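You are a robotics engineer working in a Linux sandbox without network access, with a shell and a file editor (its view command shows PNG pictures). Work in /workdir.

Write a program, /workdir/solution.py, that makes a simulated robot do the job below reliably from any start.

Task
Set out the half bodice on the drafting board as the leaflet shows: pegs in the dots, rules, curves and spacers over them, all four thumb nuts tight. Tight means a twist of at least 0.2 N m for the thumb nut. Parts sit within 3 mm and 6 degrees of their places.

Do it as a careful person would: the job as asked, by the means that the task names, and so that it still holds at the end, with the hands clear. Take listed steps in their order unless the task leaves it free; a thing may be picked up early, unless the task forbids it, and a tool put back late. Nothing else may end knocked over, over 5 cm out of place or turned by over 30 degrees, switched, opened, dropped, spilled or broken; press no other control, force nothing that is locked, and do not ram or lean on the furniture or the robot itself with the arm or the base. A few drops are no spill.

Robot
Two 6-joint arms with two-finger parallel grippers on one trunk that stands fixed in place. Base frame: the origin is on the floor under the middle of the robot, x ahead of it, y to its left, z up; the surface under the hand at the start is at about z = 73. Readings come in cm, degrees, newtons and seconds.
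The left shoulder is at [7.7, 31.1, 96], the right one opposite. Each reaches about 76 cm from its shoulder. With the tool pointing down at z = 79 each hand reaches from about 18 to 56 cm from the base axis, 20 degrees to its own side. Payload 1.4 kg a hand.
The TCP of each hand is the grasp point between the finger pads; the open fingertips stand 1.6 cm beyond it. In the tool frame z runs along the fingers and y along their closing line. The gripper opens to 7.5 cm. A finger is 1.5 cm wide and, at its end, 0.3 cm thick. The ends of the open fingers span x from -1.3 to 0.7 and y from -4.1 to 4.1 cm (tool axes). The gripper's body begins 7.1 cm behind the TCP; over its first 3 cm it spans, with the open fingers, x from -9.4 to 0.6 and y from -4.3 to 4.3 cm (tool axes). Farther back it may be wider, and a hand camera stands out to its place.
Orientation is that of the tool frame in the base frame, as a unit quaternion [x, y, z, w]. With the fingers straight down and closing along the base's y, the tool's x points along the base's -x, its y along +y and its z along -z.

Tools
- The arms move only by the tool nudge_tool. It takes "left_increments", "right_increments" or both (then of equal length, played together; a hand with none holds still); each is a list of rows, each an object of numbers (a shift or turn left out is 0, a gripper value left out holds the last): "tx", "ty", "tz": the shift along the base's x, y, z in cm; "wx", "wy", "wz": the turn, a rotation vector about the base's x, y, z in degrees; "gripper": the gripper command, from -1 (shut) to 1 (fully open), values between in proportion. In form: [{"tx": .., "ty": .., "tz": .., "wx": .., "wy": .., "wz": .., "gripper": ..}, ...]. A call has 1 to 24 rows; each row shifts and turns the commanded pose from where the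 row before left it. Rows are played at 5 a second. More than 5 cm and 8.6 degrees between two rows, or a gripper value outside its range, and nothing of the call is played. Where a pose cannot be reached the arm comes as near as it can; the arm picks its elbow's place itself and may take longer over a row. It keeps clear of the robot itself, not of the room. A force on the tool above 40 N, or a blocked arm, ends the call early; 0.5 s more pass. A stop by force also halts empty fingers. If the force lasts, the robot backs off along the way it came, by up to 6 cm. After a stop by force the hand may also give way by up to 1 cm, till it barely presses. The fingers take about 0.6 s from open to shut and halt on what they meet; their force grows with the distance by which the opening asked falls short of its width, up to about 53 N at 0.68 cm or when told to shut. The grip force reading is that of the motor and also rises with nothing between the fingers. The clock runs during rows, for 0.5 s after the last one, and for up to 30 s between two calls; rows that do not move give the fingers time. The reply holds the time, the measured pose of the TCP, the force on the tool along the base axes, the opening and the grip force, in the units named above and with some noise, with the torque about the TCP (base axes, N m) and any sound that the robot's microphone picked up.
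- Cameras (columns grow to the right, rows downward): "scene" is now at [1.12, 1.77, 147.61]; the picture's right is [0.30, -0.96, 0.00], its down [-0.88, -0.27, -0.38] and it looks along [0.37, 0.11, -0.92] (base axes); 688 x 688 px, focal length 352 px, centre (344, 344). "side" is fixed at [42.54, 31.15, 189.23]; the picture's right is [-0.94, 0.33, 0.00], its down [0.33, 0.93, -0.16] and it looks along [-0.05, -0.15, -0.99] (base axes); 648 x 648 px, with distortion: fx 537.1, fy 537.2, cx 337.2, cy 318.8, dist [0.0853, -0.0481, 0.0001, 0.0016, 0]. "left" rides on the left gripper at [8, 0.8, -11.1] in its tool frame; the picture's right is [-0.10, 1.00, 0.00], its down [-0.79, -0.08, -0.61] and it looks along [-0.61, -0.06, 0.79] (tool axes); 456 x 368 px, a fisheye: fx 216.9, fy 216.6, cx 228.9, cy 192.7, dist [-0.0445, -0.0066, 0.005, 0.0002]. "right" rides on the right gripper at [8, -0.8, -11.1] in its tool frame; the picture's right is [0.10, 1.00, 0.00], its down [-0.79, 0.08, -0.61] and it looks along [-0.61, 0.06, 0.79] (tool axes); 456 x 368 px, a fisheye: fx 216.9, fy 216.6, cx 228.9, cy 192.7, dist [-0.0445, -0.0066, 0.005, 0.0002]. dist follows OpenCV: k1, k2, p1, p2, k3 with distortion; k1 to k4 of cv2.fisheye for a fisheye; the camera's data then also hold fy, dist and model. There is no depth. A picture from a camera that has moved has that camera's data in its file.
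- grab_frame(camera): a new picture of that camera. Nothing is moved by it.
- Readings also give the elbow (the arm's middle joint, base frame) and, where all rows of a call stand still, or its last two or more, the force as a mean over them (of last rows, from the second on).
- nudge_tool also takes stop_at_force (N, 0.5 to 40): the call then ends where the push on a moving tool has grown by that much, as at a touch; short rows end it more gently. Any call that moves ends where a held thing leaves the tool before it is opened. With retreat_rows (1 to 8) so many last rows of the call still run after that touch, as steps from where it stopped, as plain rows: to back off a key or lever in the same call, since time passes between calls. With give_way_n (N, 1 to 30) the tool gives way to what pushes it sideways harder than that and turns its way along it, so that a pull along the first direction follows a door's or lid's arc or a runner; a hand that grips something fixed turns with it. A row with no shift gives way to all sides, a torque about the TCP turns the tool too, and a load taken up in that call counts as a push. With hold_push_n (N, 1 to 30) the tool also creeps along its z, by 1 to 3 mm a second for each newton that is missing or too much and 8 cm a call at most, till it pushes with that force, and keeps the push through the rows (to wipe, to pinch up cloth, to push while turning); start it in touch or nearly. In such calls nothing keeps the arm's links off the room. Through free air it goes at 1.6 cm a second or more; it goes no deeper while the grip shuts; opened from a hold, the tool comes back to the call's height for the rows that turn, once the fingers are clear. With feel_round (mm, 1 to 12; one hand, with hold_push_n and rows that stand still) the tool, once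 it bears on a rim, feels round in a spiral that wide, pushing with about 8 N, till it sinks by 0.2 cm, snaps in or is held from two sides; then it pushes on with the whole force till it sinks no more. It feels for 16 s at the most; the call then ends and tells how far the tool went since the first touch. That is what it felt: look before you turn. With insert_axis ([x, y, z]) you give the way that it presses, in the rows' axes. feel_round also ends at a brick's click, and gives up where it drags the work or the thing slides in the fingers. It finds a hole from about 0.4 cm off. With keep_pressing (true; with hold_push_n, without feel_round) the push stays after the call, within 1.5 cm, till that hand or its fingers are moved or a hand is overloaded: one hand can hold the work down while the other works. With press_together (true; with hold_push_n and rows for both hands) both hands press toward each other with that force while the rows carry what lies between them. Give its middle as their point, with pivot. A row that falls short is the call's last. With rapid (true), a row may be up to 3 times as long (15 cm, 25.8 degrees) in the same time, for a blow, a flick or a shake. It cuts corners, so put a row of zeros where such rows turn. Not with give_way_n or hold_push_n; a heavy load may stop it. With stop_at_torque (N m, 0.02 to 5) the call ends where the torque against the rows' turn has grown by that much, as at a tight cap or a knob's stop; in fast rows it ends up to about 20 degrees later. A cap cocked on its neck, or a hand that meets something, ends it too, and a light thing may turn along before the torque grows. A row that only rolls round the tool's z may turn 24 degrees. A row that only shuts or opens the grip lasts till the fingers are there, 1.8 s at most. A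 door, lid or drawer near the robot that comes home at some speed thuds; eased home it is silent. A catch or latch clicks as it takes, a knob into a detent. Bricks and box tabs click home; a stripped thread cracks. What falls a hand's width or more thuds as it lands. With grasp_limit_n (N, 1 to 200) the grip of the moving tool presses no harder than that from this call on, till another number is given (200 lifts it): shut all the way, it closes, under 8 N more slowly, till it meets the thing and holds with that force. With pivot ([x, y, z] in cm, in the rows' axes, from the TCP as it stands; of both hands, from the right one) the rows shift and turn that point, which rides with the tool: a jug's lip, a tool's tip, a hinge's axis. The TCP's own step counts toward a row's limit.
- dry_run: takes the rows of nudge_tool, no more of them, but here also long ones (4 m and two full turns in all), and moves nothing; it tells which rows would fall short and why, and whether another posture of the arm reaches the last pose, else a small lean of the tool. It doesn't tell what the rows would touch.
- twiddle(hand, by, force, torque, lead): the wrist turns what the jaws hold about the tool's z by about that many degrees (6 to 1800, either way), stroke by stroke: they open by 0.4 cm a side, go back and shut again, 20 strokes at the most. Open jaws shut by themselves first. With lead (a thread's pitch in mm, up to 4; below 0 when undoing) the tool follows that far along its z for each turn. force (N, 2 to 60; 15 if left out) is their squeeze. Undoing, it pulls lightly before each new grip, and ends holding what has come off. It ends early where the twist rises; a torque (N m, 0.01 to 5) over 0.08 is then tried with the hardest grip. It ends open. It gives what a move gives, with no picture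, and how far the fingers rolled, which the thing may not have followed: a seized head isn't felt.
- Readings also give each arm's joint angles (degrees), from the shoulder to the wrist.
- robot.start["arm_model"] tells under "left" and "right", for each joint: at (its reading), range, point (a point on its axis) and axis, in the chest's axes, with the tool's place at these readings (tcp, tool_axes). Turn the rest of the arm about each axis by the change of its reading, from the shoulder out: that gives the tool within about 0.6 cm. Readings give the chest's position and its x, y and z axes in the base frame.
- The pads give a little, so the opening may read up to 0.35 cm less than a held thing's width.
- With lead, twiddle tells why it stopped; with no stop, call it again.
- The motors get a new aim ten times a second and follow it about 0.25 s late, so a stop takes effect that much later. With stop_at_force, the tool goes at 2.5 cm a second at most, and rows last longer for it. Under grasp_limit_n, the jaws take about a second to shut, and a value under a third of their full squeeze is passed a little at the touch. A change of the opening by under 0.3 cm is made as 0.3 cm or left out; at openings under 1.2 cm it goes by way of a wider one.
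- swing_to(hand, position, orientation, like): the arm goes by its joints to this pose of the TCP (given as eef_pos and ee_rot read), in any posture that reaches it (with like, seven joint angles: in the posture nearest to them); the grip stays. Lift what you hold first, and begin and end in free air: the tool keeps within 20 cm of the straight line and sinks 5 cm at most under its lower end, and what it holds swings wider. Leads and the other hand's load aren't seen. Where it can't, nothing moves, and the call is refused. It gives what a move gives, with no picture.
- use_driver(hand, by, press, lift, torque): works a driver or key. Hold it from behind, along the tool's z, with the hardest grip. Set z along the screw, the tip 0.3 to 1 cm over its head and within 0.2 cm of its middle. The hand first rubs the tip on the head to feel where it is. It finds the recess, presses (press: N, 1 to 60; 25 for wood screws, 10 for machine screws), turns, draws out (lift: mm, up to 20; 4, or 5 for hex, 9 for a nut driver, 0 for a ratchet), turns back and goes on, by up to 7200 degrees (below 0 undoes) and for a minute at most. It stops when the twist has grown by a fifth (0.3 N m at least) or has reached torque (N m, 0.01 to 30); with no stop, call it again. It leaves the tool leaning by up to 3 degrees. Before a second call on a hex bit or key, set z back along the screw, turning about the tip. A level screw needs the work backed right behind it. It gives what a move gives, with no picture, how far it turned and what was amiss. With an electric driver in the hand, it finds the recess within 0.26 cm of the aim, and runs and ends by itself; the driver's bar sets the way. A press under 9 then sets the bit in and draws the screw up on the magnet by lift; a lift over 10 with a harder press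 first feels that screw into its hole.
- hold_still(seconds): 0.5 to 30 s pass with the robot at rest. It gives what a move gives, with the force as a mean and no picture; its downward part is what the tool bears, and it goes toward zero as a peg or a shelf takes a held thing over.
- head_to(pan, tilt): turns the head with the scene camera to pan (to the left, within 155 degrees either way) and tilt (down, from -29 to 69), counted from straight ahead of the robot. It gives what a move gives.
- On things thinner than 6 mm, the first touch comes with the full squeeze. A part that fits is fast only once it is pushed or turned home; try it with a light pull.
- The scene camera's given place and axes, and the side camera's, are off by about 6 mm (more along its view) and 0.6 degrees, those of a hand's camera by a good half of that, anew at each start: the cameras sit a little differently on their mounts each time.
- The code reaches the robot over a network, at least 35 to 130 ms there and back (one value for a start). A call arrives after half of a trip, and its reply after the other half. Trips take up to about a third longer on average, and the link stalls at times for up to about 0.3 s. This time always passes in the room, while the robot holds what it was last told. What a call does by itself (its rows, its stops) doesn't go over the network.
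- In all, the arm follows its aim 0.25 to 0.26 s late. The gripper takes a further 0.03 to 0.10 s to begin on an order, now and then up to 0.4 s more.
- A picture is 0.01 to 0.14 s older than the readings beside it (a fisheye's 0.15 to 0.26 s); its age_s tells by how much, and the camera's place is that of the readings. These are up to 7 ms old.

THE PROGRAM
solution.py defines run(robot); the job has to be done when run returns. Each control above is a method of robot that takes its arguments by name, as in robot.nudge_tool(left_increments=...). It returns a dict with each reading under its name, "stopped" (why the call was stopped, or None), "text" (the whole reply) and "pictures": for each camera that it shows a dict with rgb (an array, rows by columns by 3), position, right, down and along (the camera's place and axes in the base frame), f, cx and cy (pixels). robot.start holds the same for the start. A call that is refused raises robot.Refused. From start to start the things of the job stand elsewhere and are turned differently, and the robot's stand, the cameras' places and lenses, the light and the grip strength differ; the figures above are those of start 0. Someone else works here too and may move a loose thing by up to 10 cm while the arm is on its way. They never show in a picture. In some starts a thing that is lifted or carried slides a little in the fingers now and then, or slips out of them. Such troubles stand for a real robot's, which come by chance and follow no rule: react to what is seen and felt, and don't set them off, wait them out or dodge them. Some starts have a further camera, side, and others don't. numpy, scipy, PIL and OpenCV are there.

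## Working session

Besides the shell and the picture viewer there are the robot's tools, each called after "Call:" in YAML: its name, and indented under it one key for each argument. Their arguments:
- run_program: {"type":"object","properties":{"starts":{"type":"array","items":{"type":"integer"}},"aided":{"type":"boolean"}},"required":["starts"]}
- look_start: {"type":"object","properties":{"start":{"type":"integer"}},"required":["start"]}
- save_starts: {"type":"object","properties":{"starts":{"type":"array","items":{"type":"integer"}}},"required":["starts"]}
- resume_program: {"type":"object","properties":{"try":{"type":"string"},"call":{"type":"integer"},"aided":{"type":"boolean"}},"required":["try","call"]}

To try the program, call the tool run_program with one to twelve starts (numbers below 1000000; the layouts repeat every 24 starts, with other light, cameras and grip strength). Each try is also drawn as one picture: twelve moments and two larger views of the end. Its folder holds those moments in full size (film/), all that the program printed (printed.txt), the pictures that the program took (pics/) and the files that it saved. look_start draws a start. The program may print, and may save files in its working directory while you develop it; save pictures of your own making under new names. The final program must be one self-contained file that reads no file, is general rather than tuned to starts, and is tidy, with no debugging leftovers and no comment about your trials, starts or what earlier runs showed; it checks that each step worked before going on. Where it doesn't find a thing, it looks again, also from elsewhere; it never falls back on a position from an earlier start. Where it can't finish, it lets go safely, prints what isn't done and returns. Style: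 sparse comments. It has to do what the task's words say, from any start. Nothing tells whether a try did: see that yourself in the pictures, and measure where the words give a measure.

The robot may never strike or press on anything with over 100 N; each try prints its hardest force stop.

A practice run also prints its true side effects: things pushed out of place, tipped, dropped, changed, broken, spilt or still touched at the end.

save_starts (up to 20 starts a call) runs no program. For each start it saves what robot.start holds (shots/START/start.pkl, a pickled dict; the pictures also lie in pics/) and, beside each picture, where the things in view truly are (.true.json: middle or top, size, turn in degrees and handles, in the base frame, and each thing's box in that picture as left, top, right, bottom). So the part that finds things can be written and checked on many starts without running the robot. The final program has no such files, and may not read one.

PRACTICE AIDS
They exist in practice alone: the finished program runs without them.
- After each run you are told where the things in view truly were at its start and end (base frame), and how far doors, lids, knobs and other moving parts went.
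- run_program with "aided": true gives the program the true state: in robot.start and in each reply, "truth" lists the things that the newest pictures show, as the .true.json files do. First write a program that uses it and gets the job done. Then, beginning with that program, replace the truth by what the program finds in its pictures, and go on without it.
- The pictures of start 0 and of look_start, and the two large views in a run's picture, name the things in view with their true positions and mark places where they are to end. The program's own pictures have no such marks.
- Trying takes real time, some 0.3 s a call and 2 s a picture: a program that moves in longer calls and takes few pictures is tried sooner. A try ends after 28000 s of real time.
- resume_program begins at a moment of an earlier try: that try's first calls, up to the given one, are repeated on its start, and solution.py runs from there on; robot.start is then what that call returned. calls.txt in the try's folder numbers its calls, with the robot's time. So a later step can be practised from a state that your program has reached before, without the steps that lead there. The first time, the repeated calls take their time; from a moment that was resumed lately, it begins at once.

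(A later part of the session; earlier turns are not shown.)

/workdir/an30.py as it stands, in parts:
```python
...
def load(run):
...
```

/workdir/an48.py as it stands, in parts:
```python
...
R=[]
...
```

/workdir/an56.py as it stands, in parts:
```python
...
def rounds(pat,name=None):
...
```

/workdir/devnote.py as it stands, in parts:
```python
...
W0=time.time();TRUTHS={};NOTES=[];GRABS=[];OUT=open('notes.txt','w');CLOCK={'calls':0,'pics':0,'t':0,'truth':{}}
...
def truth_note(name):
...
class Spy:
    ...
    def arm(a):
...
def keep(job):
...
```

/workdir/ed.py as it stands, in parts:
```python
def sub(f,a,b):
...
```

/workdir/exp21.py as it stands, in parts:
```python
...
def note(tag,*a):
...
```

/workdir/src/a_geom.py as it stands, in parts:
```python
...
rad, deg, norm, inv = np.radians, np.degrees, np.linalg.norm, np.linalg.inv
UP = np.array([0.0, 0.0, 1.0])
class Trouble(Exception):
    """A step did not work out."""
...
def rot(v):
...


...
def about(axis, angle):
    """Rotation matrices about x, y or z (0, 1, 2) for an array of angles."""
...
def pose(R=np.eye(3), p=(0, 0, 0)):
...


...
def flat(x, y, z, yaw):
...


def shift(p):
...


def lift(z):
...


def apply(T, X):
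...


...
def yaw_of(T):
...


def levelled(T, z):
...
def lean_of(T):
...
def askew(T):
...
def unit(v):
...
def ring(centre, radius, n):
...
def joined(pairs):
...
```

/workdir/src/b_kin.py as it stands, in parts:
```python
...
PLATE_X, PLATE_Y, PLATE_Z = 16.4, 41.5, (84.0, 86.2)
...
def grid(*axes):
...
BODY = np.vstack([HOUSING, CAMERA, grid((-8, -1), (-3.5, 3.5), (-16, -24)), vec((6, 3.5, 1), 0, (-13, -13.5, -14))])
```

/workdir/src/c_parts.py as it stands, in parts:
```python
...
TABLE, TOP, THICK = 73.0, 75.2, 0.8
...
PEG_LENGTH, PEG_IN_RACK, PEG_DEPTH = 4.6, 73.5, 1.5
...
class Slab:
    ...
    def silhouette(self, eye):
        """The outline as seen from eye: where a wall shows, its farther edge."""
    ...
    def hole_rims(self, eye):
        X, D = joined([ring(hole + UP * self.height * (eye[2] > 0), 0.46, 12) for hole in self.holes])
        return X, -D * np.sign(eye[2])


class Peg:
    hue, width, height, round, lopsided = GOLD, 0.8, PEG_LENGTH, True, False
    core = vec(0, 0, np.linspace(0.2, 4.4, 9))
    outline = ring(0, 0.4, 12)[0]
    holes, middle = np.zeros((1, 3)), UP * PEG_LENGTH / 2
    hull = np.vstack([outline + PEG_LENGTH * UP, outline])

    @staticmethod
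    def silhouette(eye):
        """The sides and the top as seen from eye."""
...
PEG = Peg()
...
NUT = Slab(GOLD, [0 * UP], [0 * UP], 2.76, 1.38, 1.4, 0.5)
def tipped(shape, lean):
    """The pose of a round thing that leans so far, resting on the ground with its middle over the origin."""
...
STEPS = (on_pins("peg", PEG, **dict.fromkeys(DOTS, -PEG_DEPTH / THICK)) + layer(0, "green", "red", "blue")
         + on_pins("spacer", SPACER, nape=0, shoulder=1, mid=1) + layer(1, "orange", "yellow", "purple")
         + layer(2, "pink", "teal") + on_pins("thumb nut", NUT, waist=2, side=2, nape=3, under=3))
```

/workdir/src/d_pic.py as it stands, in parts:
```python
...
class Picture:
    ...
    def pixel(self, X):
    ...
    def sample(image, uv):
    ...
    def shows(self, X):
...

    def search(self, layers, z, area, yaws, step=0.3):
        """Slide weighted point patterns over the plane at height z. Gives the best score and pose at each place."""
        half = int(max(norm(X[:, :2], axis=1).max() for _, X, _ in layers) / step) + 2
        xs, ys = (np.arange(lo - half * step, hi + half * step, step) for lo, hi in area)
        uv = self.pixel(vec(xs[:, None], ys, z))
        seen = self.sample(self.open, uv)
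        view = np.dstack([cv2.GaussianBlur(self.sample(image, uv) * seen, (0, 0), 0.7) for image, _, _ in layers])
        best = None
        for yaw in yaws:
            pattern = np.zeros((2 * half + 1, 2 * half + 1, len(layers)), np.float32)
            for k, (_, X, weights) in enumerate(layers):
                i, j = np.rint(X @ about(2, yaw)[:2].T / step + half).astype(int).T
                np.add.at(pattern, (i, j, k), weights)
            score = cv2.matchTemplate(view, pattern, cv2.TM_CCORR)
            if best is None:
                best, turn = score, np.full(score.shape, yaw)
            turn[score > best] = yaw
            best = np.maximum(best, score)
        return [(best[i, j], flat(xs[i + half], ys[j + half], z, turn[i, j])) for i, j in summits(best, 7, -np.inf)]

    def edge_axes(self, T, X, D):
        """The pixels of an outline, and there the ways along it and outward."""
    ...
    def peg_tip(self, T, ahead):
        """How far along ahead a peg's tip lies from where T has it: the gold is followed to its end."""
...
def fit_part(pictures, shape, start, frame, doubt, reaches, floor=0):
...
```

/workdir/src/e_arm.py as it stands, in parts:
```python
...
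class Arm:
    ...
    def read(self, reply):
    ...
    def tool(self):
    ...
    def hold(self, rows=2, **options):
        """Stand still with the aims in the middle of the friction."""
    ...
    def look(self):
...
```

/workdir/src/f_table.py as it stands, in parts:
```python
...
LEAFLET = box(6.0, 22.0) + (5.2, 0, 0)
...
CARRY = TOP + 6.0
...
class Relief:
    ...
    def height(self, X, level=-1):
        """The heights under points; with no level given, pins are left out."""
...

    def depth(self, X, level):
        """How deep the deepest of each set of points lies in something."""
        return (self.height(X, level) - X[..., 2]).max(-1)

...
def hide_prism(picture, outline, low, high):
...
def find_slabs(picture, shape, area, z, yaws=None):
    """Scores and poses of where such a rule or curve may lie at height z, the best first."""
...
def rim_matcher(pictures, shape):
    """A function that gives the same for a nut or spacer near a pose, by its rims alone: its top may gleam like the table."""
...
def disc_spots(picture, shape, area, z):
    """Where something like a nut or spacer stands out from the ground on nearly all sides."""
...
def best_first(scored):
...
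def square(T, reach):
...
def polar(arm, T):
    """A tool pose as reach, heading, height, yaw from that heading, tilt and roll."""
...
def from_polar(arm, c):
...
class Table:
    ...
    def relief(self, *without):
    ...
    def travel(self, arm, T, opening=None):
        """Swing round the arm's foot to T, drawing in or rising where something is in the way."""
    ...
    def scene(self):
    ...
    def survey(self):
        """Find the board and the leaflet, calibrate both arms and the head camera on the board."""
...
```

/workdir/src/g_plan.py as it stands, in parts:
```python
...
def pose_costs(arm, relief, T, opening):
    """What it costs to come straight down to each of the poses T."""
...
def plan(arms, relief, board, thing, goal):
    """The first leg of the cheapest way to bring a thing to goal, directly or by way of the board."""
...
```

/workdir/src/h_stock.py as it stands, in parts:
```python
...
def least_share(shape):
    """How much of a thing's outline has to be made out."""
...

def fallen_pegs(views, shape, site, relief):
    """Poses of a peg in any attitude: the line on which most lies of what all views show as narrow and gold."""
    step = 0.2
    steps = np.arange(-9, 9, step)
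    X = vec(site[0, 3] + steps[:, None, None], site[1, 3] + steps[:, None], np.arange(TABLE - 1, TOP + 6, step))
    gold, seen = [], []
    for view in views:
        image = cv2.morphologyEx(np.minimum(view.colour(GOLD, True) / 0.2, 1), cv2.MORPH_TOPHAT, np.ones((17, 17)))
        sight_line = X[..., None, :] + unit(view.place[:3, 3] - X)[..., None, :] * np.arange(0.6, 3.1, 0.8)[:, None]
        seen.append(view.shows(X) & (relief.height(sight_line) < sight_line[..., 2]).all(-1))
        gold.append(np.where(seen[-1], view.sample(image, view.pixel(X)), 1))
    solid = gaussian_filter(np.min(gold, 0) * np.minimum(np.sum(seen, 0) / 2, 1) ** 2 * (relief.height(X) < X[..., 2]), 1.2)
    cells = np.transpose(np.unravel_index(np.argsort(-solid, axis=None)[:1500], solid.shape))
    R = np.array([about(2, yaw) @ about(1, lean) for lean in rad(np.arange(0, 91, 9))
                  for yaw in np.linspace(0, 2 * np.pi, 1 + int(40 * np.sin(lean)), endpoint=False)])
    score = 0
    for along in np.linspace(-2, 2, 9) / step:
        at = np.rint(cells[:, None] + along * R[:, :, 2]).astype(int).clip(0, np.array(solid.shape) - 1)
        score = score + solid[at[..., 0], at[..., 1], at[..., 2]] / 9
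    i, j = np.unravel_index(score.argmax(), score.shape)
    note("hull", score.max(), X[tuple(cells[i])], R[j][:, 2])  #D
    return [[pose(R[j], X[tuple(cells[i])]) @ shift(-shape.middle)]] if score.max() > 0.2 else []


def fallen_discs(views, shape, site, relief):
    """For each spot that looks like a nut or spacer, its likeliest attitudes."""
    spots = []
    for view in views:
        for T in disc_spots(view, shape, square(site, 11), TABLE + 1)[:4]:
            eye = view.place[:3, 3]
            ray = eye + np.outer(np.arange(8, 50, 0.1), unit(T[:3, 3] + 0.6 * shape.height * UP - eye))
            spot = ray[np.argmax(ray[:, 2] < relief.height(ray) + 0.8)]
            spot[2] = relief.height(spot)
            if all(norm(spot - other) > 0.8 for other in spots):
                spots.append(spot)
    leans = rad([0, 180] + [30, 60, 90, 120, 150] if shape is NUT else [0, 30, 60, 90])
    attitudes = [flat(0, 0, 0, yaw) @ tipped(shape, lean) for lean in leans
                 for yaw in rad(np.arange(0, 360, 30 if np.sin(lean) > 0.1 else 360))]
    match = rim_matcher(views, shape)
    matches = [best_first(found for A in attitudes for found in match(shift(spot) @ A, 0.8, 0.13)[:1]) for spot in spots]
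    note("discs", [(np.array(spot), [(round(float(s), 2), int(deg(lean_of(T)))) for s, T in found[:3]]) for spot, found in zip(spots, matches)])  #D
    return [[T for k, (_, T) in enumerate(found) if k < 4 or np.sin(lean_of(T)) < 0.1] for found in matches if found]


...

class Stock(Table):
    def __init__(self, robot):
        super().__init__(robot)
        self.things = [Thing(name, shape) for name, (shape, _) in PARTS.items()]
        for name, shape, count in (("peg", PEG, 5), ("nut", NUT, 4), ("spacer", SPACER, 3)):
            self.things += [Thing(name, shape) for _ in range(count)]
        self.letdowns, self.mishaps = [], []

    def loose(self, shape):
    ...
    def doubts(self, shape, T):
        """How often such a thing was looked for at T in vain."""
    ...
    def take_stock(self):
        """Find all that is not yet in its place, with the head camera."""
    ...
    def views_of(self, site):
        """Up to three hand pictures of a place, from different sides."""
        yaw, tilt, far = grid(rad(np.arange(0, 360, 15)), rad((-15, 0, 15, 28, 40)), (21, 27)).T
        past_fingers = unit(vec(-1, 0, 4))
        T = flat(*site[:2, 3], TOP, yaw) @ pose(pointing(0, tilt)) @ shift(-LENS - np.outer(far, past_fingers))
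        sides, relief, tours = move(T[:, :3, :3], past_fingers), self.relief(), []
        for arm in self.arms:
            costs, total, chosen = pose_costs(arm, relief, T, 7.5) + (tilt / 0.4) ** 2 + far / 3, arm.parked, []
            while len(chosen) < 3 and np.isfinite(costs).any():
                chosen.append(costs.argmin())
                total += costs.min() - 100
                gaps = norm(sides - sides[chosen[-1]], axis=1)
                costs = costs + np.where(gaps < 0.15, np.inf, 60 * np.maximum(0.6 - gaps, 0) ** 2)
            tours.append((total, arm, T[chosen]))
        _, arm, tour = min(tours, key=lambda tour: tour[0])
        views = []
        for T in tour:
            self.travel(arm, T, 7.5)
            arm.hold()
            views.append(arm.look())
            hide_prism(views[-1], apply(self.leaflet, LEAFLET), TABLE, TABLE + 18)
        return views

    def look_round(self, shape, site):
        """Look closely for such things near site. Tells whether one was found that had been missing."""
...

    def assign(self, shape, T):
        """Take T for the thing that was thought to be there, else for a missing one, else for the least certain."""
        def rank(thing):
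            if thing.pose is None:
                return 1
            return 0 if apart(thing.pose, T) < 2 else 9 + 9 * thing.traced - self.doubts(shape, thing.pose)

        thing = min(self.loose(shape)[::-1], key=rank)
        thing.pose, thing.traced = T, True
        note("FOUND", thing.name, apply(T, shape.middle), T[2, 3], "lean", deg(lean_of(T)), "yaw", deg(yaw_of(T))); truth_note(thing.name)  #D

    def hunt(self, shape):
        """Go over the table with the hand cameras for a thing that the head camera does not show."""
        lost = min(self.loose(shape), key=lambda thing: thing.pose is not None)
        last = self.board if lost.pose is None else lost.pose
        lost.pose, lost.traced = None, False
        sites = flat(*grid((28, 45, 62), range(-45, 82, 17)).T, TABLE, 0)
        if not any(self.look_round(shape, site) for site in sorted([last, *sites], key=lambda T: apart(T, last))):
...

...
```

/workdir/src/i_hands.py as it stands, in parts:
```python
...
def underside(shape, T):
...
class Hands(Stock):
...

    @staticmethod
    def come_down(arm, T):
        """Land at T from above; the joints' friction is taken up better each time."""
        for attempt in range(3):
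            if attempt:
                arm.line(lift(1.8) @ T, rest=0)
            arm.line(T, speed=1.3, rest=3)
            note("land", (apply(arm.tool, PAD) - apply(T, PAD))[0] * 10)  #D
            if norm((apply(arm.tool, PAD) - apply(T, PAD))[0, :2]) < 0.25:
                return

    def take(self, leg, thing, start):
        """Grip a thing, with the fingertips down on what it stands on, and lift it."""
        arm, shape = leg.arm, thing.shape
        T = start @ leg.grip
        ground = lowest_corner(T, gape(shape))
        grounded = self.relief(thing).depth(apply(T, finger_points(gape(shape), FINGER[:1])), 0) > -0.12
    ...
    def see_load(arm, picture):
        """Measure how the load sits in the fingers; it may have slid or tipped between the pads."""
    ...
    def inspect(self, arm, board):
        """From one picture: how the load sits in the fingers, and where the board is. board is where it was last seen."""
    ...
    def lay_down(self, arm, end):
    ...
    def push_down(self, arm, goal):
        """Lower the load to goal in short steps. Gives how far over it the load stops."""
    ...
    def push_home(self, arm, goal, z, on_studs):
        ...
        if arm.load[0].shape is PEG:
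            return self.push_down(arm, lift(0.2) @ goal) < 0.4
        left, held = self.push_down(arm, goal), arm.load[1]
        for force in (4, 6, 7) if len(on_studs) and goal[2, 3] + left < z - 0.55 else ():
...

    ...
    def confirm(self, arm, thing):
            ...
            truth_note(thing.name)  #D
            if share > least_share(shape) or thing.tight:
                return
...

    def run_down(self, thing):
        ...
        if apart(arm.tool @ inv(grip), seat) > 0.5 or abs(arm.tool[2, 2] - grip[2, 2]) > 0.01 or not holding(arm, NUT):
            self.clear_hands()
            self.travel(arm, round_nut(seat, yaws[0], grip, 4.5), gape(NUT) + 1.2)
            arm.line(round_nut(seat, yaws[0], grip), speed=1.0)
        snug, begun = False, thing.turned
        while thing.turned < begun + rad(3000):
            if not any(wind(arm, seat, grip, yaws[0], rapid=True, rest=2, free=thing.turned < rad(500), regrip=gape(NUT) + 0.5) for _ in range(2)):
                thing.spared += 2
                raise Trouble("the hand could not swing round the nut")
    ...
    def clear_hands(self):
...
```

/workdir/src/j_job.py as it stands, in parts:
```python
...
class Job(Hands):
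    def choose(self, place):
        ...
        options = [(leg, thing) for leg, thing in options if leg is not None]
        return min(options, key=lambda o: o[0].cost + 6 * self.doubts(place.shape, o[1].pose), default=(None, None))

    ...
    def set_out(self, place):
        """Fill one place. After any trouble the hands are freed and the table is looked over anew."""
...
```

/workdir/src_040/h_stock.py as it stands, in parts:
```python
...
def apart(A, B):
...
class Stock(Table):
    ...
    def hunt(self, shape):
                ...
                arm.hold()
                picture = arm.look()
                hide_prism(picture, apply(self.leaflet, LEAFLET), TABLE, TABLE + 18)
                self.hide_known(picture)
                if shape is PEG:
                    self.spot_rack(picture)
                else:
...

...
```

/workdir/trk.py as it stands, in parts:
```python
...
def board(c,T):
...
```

```bash
cd /workdir && cp -r src src_041 && cat > e2.py <<'EOF'
from ed import sub
sub('c','''        return X, -D * np.sign(eye[2])
''','''        return X, -D * np.sign(eye[2])

    def creases(self, eye):
        """All edges of a round part that show from eye."""
        near = np.cross(self.ways, UP) @ unit(eye) > 0.2
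        X, D = self.outline[near], self.ways[near]
        edges = [self.silhouette(eye), (X + UP * (self.height if eye[2] > 0 else self.collar), D)]
        if abs(unit(eye)[2]) > 0.3:
            edges.append(ring(UP * self.height * (eye[2] > 0), 0.42, 20))
            edges += [(0.55 * X[::2] + z * UP, D[::2]) for z in (0, self.collar) if eye[2] < 0 < self.collar]
        return joined(edges)
''')
sub('d','''    def search(self''','''    def edge_field(self):
        """At each pixel the strength of an edge, as a vector at twice the angle of its normal."""
        level = np.log(self.rgb + 20)
        u, v = cv2.Scharr(level, -1, 1, 0) / 32, cv2.Scharr(level, -1, 0, 1) / 32
        field = np.dstack([(u * u - v * v).sum(2), (2 * u * v).sum(2)])
        steep = np.sqrt(norm(field, axis=2))
        return field * (self.open * steep / (steep + 0.03) / (cv2.dilate(steep, np.ones((3, 3))) + 1e-4) ** 2)[..., None]

    def search(self''')
sub('f','''    def depth(self, X, level):''','''    def shown(self, picture, X):
        """Which points the picture shows with nothing in front of them."""
        line = X[..., None, :] + unit(picture.place[:3, 3] - X)[..., None, :] * np.arange(0.6, 3.1, 0.8)[:, None]
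        return picture.shows(X) & (self.height(line) < line[..., 2]).all(-1)

    def depth(self, X, level):''')
sub('h','''        sight_line = X[..., None, :] + unit(view.place[:3, 3] - X)[..., None, :] * np.arange(0.6, 3.1, 0.8)[:, None]
        seen.append(view.shows(X) & (relief.height(sight_line) < sight_line[..., 2]).all(-1))
''','''        seen.append(relief.shown(view, X))
''')
s=open('src/h_stock.py').read()
a=s.index('def fallen_pegs');b=s.index('class Stock')
new='''def best_fits(views, shape, guesses, doubt, reaches):
    fits = [fit_part(views, shape, T, shift(apply(T, shape.middle)), doubt, reaches) for T in guesses]
    note("fits", [(round(float(share), 2), count, int(deg(lean_of(T)))) for T, share, count in fits])  #D
    return best_first((count, T) for T, share, count in fits if share > least_share(shape) and count > 25)[:1]


def fallen_slabs(views, shape, site, relief):
    guesses = [T for view in views for z in (TABLE, TABLE + 1.4, TOP + 0.6) for _, T in find_slabs(view, shape, square(site, 11), z)[:1]]
    return best_fits(views, shape, guesses, (0.2, 0.2, 0.1, 1.5, 1.5, 1.5), (14, 10, 6, 4, 2.5, 1.5))


'''
peg=s[a:s.index('def fallen_discs')]
peg=peg.replace('"""Poses of a peg in any attitude: the line','"""A peg in any attitude: the line')
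peg=peg.replace('''    return [[pose(R[j], X[tuple(cells[i])]) @ shift(-shape.middle)]] if score.max() > 0.2 else []
''','''    guesses = [pose(R[j], X[tuple(cells[i])]) @ shift(-shape.middle)] if score.max() > 0.2 else []
    return best_fits(views, shape, guesses, (0.15, 0.15, 0.15, 0.3, 0.3, 0.5), (4, 2.5, 1.5))
''')
new+=peg+'''def likeness(fields, shape, T, relief):
    """How well the edges and the colour of a nut or spacer at T show in the views, each of which may be off by some pixels."""
    slips = grid(*[np.arange(-5, 5.1, 0.5)] * 2)
    total, count, colours = 0, 20, []
    for view, field in fields.items():
        X, D = shape.creases(view.eye(T))
        shown = relief.shown(view, apply(T, X))
        if shown.sum() > 5:
            uv, _, n = view.edge_axes(T, X[shown], D[shown])
            scores = np.sum(view.sample(field, uv + slips[:, None]) * np.c_[n[:, 0] ** 2 - n[:, 1] ** 2, 2 * n.prod(1)], (1, 2))
            best = np.argmax(scores * (1 - 0.003 * np.sum(slips ** 2, 1)))
            total, count = total + scores[best], count + shown.sum()
            rgb = view.sample(view.rgb, view.pixel(apply(T, 0.7 * X[shown] + 0.3 * shape.middle)) + slips[best])
            colours += list(np.ptp(rgb, axis=1) > 0.2 * (rgb.mean(1) + 20))
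    return (total / count + 0.03 * (np.sin(lean_of(T)) < 0.01)) * np.mean(np.r_[colours, shape is NUT] == (shape is NUT))


def fallen_discs(views, shape, site, relief):
    """For each spot that looks like a nut or spacer, its likeliest attitude."""
    spots, found = [], []
    for view in views:
        for T in disc_spots(view, shape, square(site, 11), TABLE + 1)[:5]:
            eye = view.place[:3, 3]
            ray = eye + np.outer(np.arange(8, 50, 0.1), unit(T[:3, 3] + 0.6 * shape.height * UP - eye))
            spot = ray[np.argmax(ray[:, 2] < relief.height(ray) + 0.8)]
            spot[2] = relief.height(spot)
            if all(norm(spot - other) > 0.8 for other in spots):
                spots.append(spot)
    attitudes = [flat(0, 0, 0, yaw) @ tipped(shape, lean) for lean in rad(np.arange(0, 181 if shape is NUT else 91, 30))
                 for yaw in rad(np.arange(0, 360, 30 if np.sin(lean) > 0.1 else 360))]
    match, fields = rim_matcher(views, shape), {view: view.edge_field() for view in views}
    for spot in spots:
        guesses = [T for _, T in best_first(hit for A in attitudes for hit in match(shift(spot) @ A, 0.8, 0.13)[:1])]
        poses = [T for T in guesses if np.sin(lean_of(T)) < 0.1]
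        poses += [fit_part(views, shape, T, shift(apply(T, shape.middle)), (0.15, 0.15, 0.15, 0.3, 0.3, 0.05), (4, 2.5, 1.5))[0]
                  for T in guesses[:4] if np.sin(lean_of(T)) > 0.1]
        found += best_first((likeness(fields, shape, T, relief), T) for T in poses)[:1]
    note("discs", [(round(float(s), 2), apply(T, shape.middle), int(deg(lean_of(T)))) for s, T in best_first(found)])  #D
    return [(score, T) for score, T in found if score > 0.33]


def come_to_rest(shape, T, relief):
    """A measured pose, made level and set on the ground where it is nearly so. A round thing's y is made level."""
    middle, axis = apply(T, shape.middle), T[:3, 2] * (1 if shape is NUT else np.sign(T[2, 2]))
    lean = np.arccos(axis[2].clip(-1, 1))
    if shape.round:
        square_lean = np.pi / 2 * round(2 * lean / np.pi)
        lean = square_lean if abs(lean - square_lean) < rad(8 if shape is PEG else 12) else lean
        T = pose(about(2, np.arctan2(axis[1], axis[0])) @ about(1, lean), middle) @ shift(-shape.middle)
    X = apply(T, shape.hull)
    grounds = np.r_[relief.height(X), relief.height(X) - 1.4] if shape is PEG and lean == 0 else relief.height(X)
    ground = grounds[np.abs(grounds - X[:, 2].min()).argmin()]
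    if lean == 0 if shape.round else np.abs(apply(T, shape.outline)[:, 2] - ground).max() < 0.25:
        return levelled(T, ground)
    return lift(ground - X[:, 2].min()) @ T if shape.round and abs(ground - X[:, 2].min()) < 0.5 else T


def find_fallen(views, shape, site, relief):
    """Poses of such things round site, however they lie, from several views."""
    finder, poses = fallen_pegs if shape is PEG else fallen_discs if shape.round else fallen_slabs, []
    for _, T in best_first(finder(views, shape, site, relief)):
        if all(norm(apply(T, shape.middle) - apply(other, shape.middle)) > 0.8 * shape.width for other in poses):
            poses.append(come_to_rest(shape, T, relief))
    return poses


'''
open('src/h_stock.py','w').write(s[:a]+new+s[b:])
sub('h','''            hide_prism(views[-1], apply(self.leaflet, LEAFLET), TABLE, TABLE + 18)
''','')
sub('h','''            costs, total, chosen = pose_costs(arm, relief, T, 7.5) + (tilt / 0.4) ** 2 + far / 3, arm.parked, []
''','''            cramped = np.maximum(PLATE_X - apply(T, BODY)[..., 0].min(1), 0)
            costs, total, chosen = pose_costs(arm, relief, T, 7.5) + (tilt / 0.4) ** 2 + far / 3 + 2 * cramped, arm.parked, []
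''')
sub('i','''    @staticmethod
    def see_peg(arm, picture):
        """A peg is loose in the rack, so its tip may hang to one side. Close over its hole the tip cannot be told from it."""
        T, ahead = arm.tool @ arm.load[1], about(2, yaw_of(arm.tool))[:, 0]
        if T[2, 3] > TOP + 1.8:
            slide = np.clip(picture.peg_tip(T, ahead), -1, 1)
            T = pose(rot(np.cross(ahead, UP) * slide / PEG_LENGTH) @ T[:3, :3], T[:3, 3] + slide * ahead)
            note("held", picture, arm.load[0], T, 1.0, 0, "slide", slide * 10, "lean", deg(ahead @ T[:3, 2]))  #D
            truth_note("peg")  #D
            arm.load = arm.load[0], inv(arm.tool) @ T
''','''    @staticmethod
    def see_peg(arm):
        """A peg is loose in the rack, so its tip may hang to one side. Brass behind it lengthens it, so it is seen from two places."""
        tool, (peg, held), slides = arm.tool, arm.load, []
        ahead = about(2, yaw_of(tool))[:, 0]
        for aside in (2, 0):
            arm.line(tool @ shift((0, aside * np.sign(tool[0, 1]), 0)), rest=3)
            picture = arm.look()
            slides.append(picture.peg_tip(arm.tool @ held, ahead))
        T, slide = arm.tool @ held, np.clip(min(slides), -1, 1)
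        T = pose(rot(np.cross(ahead, UP) * slide / PEG_LENGTH) @ T[:3, :3], T[:3, 3] + slide * ahead)
        note("held", picture, peg, T, 1.0, 0, "slide", slide * 10, "lean", deg(ahead @ T[:3, 2]), np.array(slides) * 10)  #D
        truth_note("peg")  #D
        arm.load = peg, inv(arm.tool) @ T
        return picture
''')
sub('i','''        picture = arm.look()
        if not (thing.shape.round and askew(thing.pose)):
            (self.see_peg if thing.shape is PEG else self.see_load)(arm, picture)
        return picture
''','''        tumbled = thing.shape.round and askew(thing.pose)
        if thing.shape is PEG and not tumbled and (arm.tool @ arm.load[1])[2, 3] > TOP + 1.8:
            return self.see_peg(arm)
        picture = arm.look()
        if thing.shape is not PEG and not tumbled:
            self.see_load(arm, picture)
        return picture
''')
sub('i','''            return self.push_down(arm, lift(0.2) @ goal) < 0.4
''','''            return self.push_down(arm, lift(0.2) @ goal) < 0.4 and apart(arm.tool @ arm.load[1], goal) < 0.5
''')
sub('i','''            if share > least_share(shape) or thing.tight:''','''            if share > (0.55 if shape is PEG else least_share(shape)) or thing.tight:''')
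sub('j','''        return min(options, key=lambda o: o[0].cost + 6 * self.doubts(place.shape, o[1].pose), default=(None, None))''',
'''        return min(options, key=lambda o: o[0].cost + 6 * self.doubts(place.shape, o[1].pose) + 40 * askew(o[1].pose), default=(None, None))''')
EOF
python3 e2.py && cat > an58.py <<'EOF'
from an56 import *
def nt(tag,*a):
    if tag in('discs','fits','hull'): print('      ',tag,str([x for x in a[0] if x[0]>0.2] if tag=='discs' else a).replace('array','')[:200])
dev.note=nt
for run,m,j,V,shape,site,tr in rounds(sys.argv[1],sys.argv[2].split(',')):
    print(run,m,[(t['centre'],t['tilt']) for t in tr if shape is not PEG or t['tilt']>3 or t['centre'][2]==75.3])
    for T in find_fallen(V,shape,site,j.relief(*j.loose(shape))): print('   ',apply(T,shape.middle),int(deg(lean_of(T))))
EOF
python3 an58.py '041*' spacer,peg,green
```

```text
041_start0 153 []
       hull (np.float64(0.7748763131998273), ([47.02, 31.84, 77.6 ]), ([0., 0., 1.]))
       fits ([(0.82, 81, 0)],)
    [46.97 31.82 77.5 ] 0
041_start0 203 [([56.3, 35.0, 74.3], 118)]
       hull (np.float64(0.6593919593677484), ([56.1, 35. , 74.6]), ([-0.81, -0.08,  0.59]))
       fits ([(0.4, 40, 61)],)
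    [56.34 34.92 74.44] 61
041_start0 277 [([24.5, -12.6, 73.4], 0)]
       fits ([(0.72, 279, 1), (0.79, 310, 3), (0.54, 210, 16), (0.72, 280, 1), (0.77, 299, 3), (0.51, 194, 15), (0.72, 280, 1), (0.77, 300, 3), (0.47, 200, 17)],)
    [ 24.67 -12.5   73.4 ] 0
041_start0 372 []
       discs [(0.54, ([51.91, 18.1 , 73.4 ]), 0), (0.54, ([51.85, 18.11, 73.4 ]), 0)]
    [51.91 18.1  73.4 ] 0
041_start0 390 []
       discs [(0.48, ([51.87, 18.09, 73.4 ]), 0)]
    [51.87 18.09 73.4 ] 0
041_start1 145 [([54.3, 25.9, 75.3], 0)]
       hull (np.float64(0.7640140623444689), ([54.36, 26.3 , 75.4 ]), ([0., 0., 1.]))
       fits ([(0.81, 76, 1)],)
    [54.42 26.25 75.3 ] 0
041_start1 229 [([31.7, -23.1, 73.4], 0)]
       fits ([(0.89, 411, 4), (0.85, 391, 5), (0.2, 94, 3), (0.89, 413, 4), (0.81, 376, 6), (0.62, 287, 9), (0.89, 411, 4), (0.87, 400, 5), (0.27, 123, 21)],)
    [ 31.95 -23.01  73.4 ] 0
041_start4 151 [([61.1, 27.8, 74.3], 118)]
       hull (np.float64(0.8223825419129202), ([61.18, 28.05, 74.4 ]), ([-0.81,  0.08,  0.59]))
       fits ([(0.45, 45, 59)],)
    [61.34 28.07 74.51] 59
041_start4 205 [([54.2, 21.9, 75.3], 0), ([61.4, 27.8, 73.4], 90)]
       hull (np.float64(0.7728400986648449), ([54.3 , 22.15, 75.4 ]), ([0., 0., 1.]))
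       fits ([(0.88, 87, 1)],)
    [54.36 22.06 75.3 ] 0
041_start4 261 [([32.1, -18.3, 73.4], 0)]
       fits ([(0.9, 412, 5), (0.66, 304, 5), (0.84, 382, 6), (0.91, 416, 5), (0.85, 390, 2), (0.3, 136, 24), (0.9, 412, 5), (0.76, 347, 8), (0.4, 184, 13)],)
    [ 32.35 -18.31  73.4 ] 0
041_start4 336 [([59.1, -1.4, 73.4], 0), ([46.0, 27.4, 75.6], 0)]
       discs [(0.56, ([46.12, 27.63, 75.6 ]), 0), (0.25, ([53.21, 19.1 , 74.15]), 60)]
    [46.12 27.63 75.6 ] 0
041_start4 354 [([59.1, -1.4, 73.4], 0), ([46.0, 27.4, 75.6], 0)]
       discs [(0.61, ([46.12, 27.47, 75.6 ]), 0)]
    [46.12 27.47 75.6 ] 0
041_start5 140 [([60.9, 24.0, 73.4], 90)]
       hull (np.float64(0.5723175443468366), ([59.77, 23.11, 73.6 ]), ([0.  , 0.89, 0.45]))
       fits ([(0.69, 44, 70)],)
    [59.75 23.03 73.52] 70
041_start5 221 [([52.7, 24.6, 75.3], 0), ([60.9, 24.0, 73.4], 90)]
       hull (np.float64(0.7562293428114191), ([52.33, 24.33, 75.4 ]), ([0., 0., 1.]))
       fits ([(0.75, 74, 1)],)
    [52.37 24.44 75.3 ] 0
041_start5 283 [([26.0, -2.4, 75.6], 0)]
       fits ([(0.27, 126, 6), (0.85, 391, 3), (0.86, 399, 5), (0.4, 183, 9), (0.85, 392, 3), (0.85, 395, 6), (0.37, 169, 4), (0.84, 389, 2), (0.84, 389, 4)],)
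    [25.49 -2.55 75.6 ] 0
041_start5 363 [([53.6, 1.5, 73.4], 0), ([50.2, 18.5, 73.4], 0)]
       discs [(0.51, ([49.66, 18.39, 73.4 ]), 0)]
    [49.66 18.39 73.4 ] 0
041_start5 382 [([53.6, 1.5, 73.4], 0), ([50.2, 18.5, 73.4], 0)]
       discs [(0.5, ([49.84, 18.49, 73.4 ]), 0), (0.27, ([48.62, 31.33, 74.09]), 89)]
    [49.84 18.49 73.4 ] 0
041_start5 399 [([53.6, 1.5, 73.4], 0), ([50.2, 18.5, 73.4], 0)]
       discs [(0.51, ([53.14,  1.66, 73.4 ]), 0), (0.45, ([49.68, 18.45, 73.4 ]), 0), (0.28, ([48.63, 14.37, 74.1 ]), 98), (0.22, ([47.72, 18.41, 76.36]), 56)]
    [53.14  1.66 73.4 ] 0
    [49.68 18.45 73.4 ] 0
041_start6 168 [([54.7, 25.4, 75.3], 0)]
       hull (np.float64(0.842733313580484), ([55.21, 25.58, 75.4 ]), ([0., 0., 1.]))
       fits ([(0.72, 71, 1)],)
    [55.32 25.68 75.3 ] 0
041_start6 268 [([50.8, 25.8, 75.6], 90), ([53.5, 22.9, 75.3], 0)]
       hull (np.float64(0.7434346336408745), ([54.02, 23.15, 76.2 ]), ([0., 0., 1.]))
       fits ([(0.69, 68, 3)],)
    [53.9  23.07 75.3 ] 0
041_start6 332 [([33.7, -17.4, 73.4], 0)]
       fits ([(0.82, 379, 5), (0.79, 366, 10), (0.83, 383, 6), (0.83, 385, 5), (0.77, 354, 5), (0.26, 120, 23), (0.82, 379, 5), (0.78, 358, 11), (0.77, 357, 12)],)
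    [ 34.05 -17.3   73.4 ] 0
041_start6 414 [([63.1, 8.4, 73.4], 0), ([49.1, 22.0, 75.6], 180)]
       discs [(0.53, ([49.74, 22.3 , 75.6 ]), 0), (0.25, ([49.68, 38.77, 73.89]), 43), (0.24, ([47.43, 38.77, 73.88]), 44), (0.23, ([36.3 , 38.72, 73.85]), 43), (0.21, ([53.21, 27.47, 76.34]), 62)]
    [49.74 22.3  75.6 ] 0
041_start6 435 [([63.1, 8.4, 73.4], 0), ([49.1, 22.0, 75.6], 180)]
       discs [(0.56, ([49.7 , 22.22, 75.6 ]), 0), (0.45, ([54.07, 27.39, 74.1 ]), 97), (0.44, ([54.07, 27.43, 74.1 ]), 97), (0.31, ([53.98, 19.2 , 74.12]), 95), (0.31, ([54.24, 27.3 , 74.08]), 89), (0.3, ([53.94, 
    [49.7  22.22 75.6 ] 0
    [54.07 27.39 74.1 ] 90
041_start7 141 [([51.2, 35.0, 73.4], 90)]
       hull (np.float64(0.6934200152856282), ([51.43, 35.15, 73.4 ]), ([0.99, 0.15, 0.  ]))
       fits ([(0.49, 49, 87)],)
    [51.61 35.27 73.39] 90
041_start7 231 [([24.9, 6.3, 75.6], 0)]
       fits ([(0.15, 60, 10), (0.9, 356, 6), (0.9, 356, 6), (0.41, 164, 9), (0.89, 353, 6), (0.9, 355, 6), (0.93, 370, 4), (0.9, 357, 6), (0.9, 356, 6)],)
    [25.06  6.53 75.6 ] 0
041_start7 306 [([51.5, 17.5, 74.0], 90), ([53.0, 1.6, 73.4], 0)]
       discs [(0.54, ([53.61, 11.93, 73.4 ]), 0), (0.54, ([53.56, 11.9 , 73.4 ]), 0), (0.4, ([51.63, 17.59, 74.  ]), 90), (0.21, ([49.86, 29.94, 74.1 ]), 96)]
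    [53.61 11.93 73.4 ] 0
    [51.63 17.59 74.1 ] 90
```

```bash
cd /workdir && cat > e2.py <<'EOF'
from ed import sub
s=open('src/h_stock.py').read()
a=s.index('    def assign');b=s.index('    def hunt')
s=s[:a]+'''    def assign(self, shape, T):
        """Take T for the thing that was thought to be there, else for a missing one."""
        near = [thing for thing in self.loose(shape) if thing.pose is not None and apart(thing.pose, T) < 2 and shape is not PEG]
        for thing in (near + [thing for thing in self.loose(shape) if thing.pose is None])[:1]:
            thing.pose, thing.traced = T, True
            note("FOUND", thing.name, apply(T, shape.middle), T[2, 3], "lean", deg(lean_of(T)), "yaw", deg(yaw_of(T))); truth_note(thing.name)  #D

'''+s[b:]
open('src/h_stock.py','w').write(s)
sub('j','''                    self.clear_hands()
                    self.take_stock()
                    upset = False
                while self.mishaps:
                    self.look_round(*self.mishaps.pop())
''','''                    self.clear_hands()
                while self.mishaps:
                    upset |= not self.look_round(*self.mishaps.pop())
                if upset:
                    self.take_stock()
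                    upset = False
''')
EOF
python3 e2.py; cat > exp22.py <<'EOF'
# righting practice: the hand is tipped and opened, till the thing lies askew
class Skip(Exception): pass
DROP=[0];_co=Hands.carry_over;RNG=[None]
def carry_over(j,arm,T):
    thing=arm.load[0];rng=RNG[0]
    if askew(thing.pose): DROP[0]=0
    if not DROP[0]: return _co(j,arm,T)
    DROP[0]-=1;f=rng.choice([0,0.15,0.3,0.5,0.7])
    goal=lift(max(CARRY-underside(thing.shape,T),3))@T@inv(arm.load[1]);a,b=polar(arm,arm.tool),polar(arm,goal)
    c=a+f*(b-a);c[4]+=rad(30 if c[4]<0.3 else -30);c[2]+=2
    j.travel(arm,from_polar(arm,c))
    load,arm.load=arm.load,None
    arm.line(shift(3*unit((goal-arm.tool)[:3,3]*(1,1,0)))@arm.tool,opening=thing.shape.width+1)
    arm.hold(4,opening=0);arm.load=load;note('DROP',thing.name,f,(arm.tool@load[1])[:3,3])
    raise Trouble('dropped')
Hands.carry_over=carry_over
_seat=Hands.seat
def seat(j,leg,thing,place):
    if thing.shape is NUT:
        j.carry_over(leg.arm,leg.end);j.inspect(leg.arm,j.board);j.lay_down(leg.arm,leg.arm.origin);thing.shape=DONE_NUT;raise Skip()
    _seat(j,leg,thing,place)
Hands.seat=seat
import copy;DONE_NUT=copy.copy(NUT)
def choose(self,place):
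    things=[t for t in self.loose(place.shape) if t.pose is not None];things=[t for t in things if askew(t.pose)] or [t for t in things if t.lifted] or things
    options=[(plan(self.arms,self.relief(t),self.board,t,self.board@place.pose),t) for t in things]
    if things and all(l is None for l,_ in options): note('NOPLAN',[(t.pose[:3,3],deg(lean_of(t.pose))) for t in things]);things[0].shape=copy.copy(things[0].shape);raise Skip()
    return min([o for o in options if o[0] is not None],key=lambda o:o[0].cost,default=(None,None))
Job.choose=choose
_ck=checkpoint;_note=note;NT=[0,0]
def note(tag,*a):
    _note(tag,*a);NT[0]+=tag=='TROUBLE' and 'dropped' not in str(a) or tag=='PLAN' and 0.3
def checkpoint(job):
    _ck(job)
    if not NT[1] and (time.time()-W0>WALL or NT[0]>=6): NT[1]=1;raise Skip()
def run(robot):
    robot=Spy(robot);j=Job(robot);RNG[0]=np.random.default_rng(int(abs(robot.start['left_eef_pos'][0])*100)+SEED)
    try:
        j.survey();j.take_stock()
        for k,p in TODO:
            if time.time()-W0>WALL: break
            DROP[0]=p;NT[:]=0,0
            try: j.set_out(STEPS[k]);note('SET',k)
            except (Skip,Trouble) as e:
                note('SKIP' if NT[1] else 'NUTOK' if isinstance(e,Skip) else 'FAILED',k,e);NT[1]=1;j.mishaps=[];j.clear_hands()
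                for t in j.loose(STEPS[k].shape):
                    if t.lifted: t.shape=copy.copy(t.shape);t.traced=t.pose is not None
        NT[1]=1;j.scene()
    except Exception: note('EXC',traceback.format_exc())
    note('cpu',time.process_time());NT[1]=1;keep(j)
WALL=1100;SEED=0
TODO=[(0,2),(1,2),(16,3),(17,3),(8,2)]
EOF
./mk.sh devnote.py exp22.py && python3 -c "import solution"
```

```text
(no output)
```

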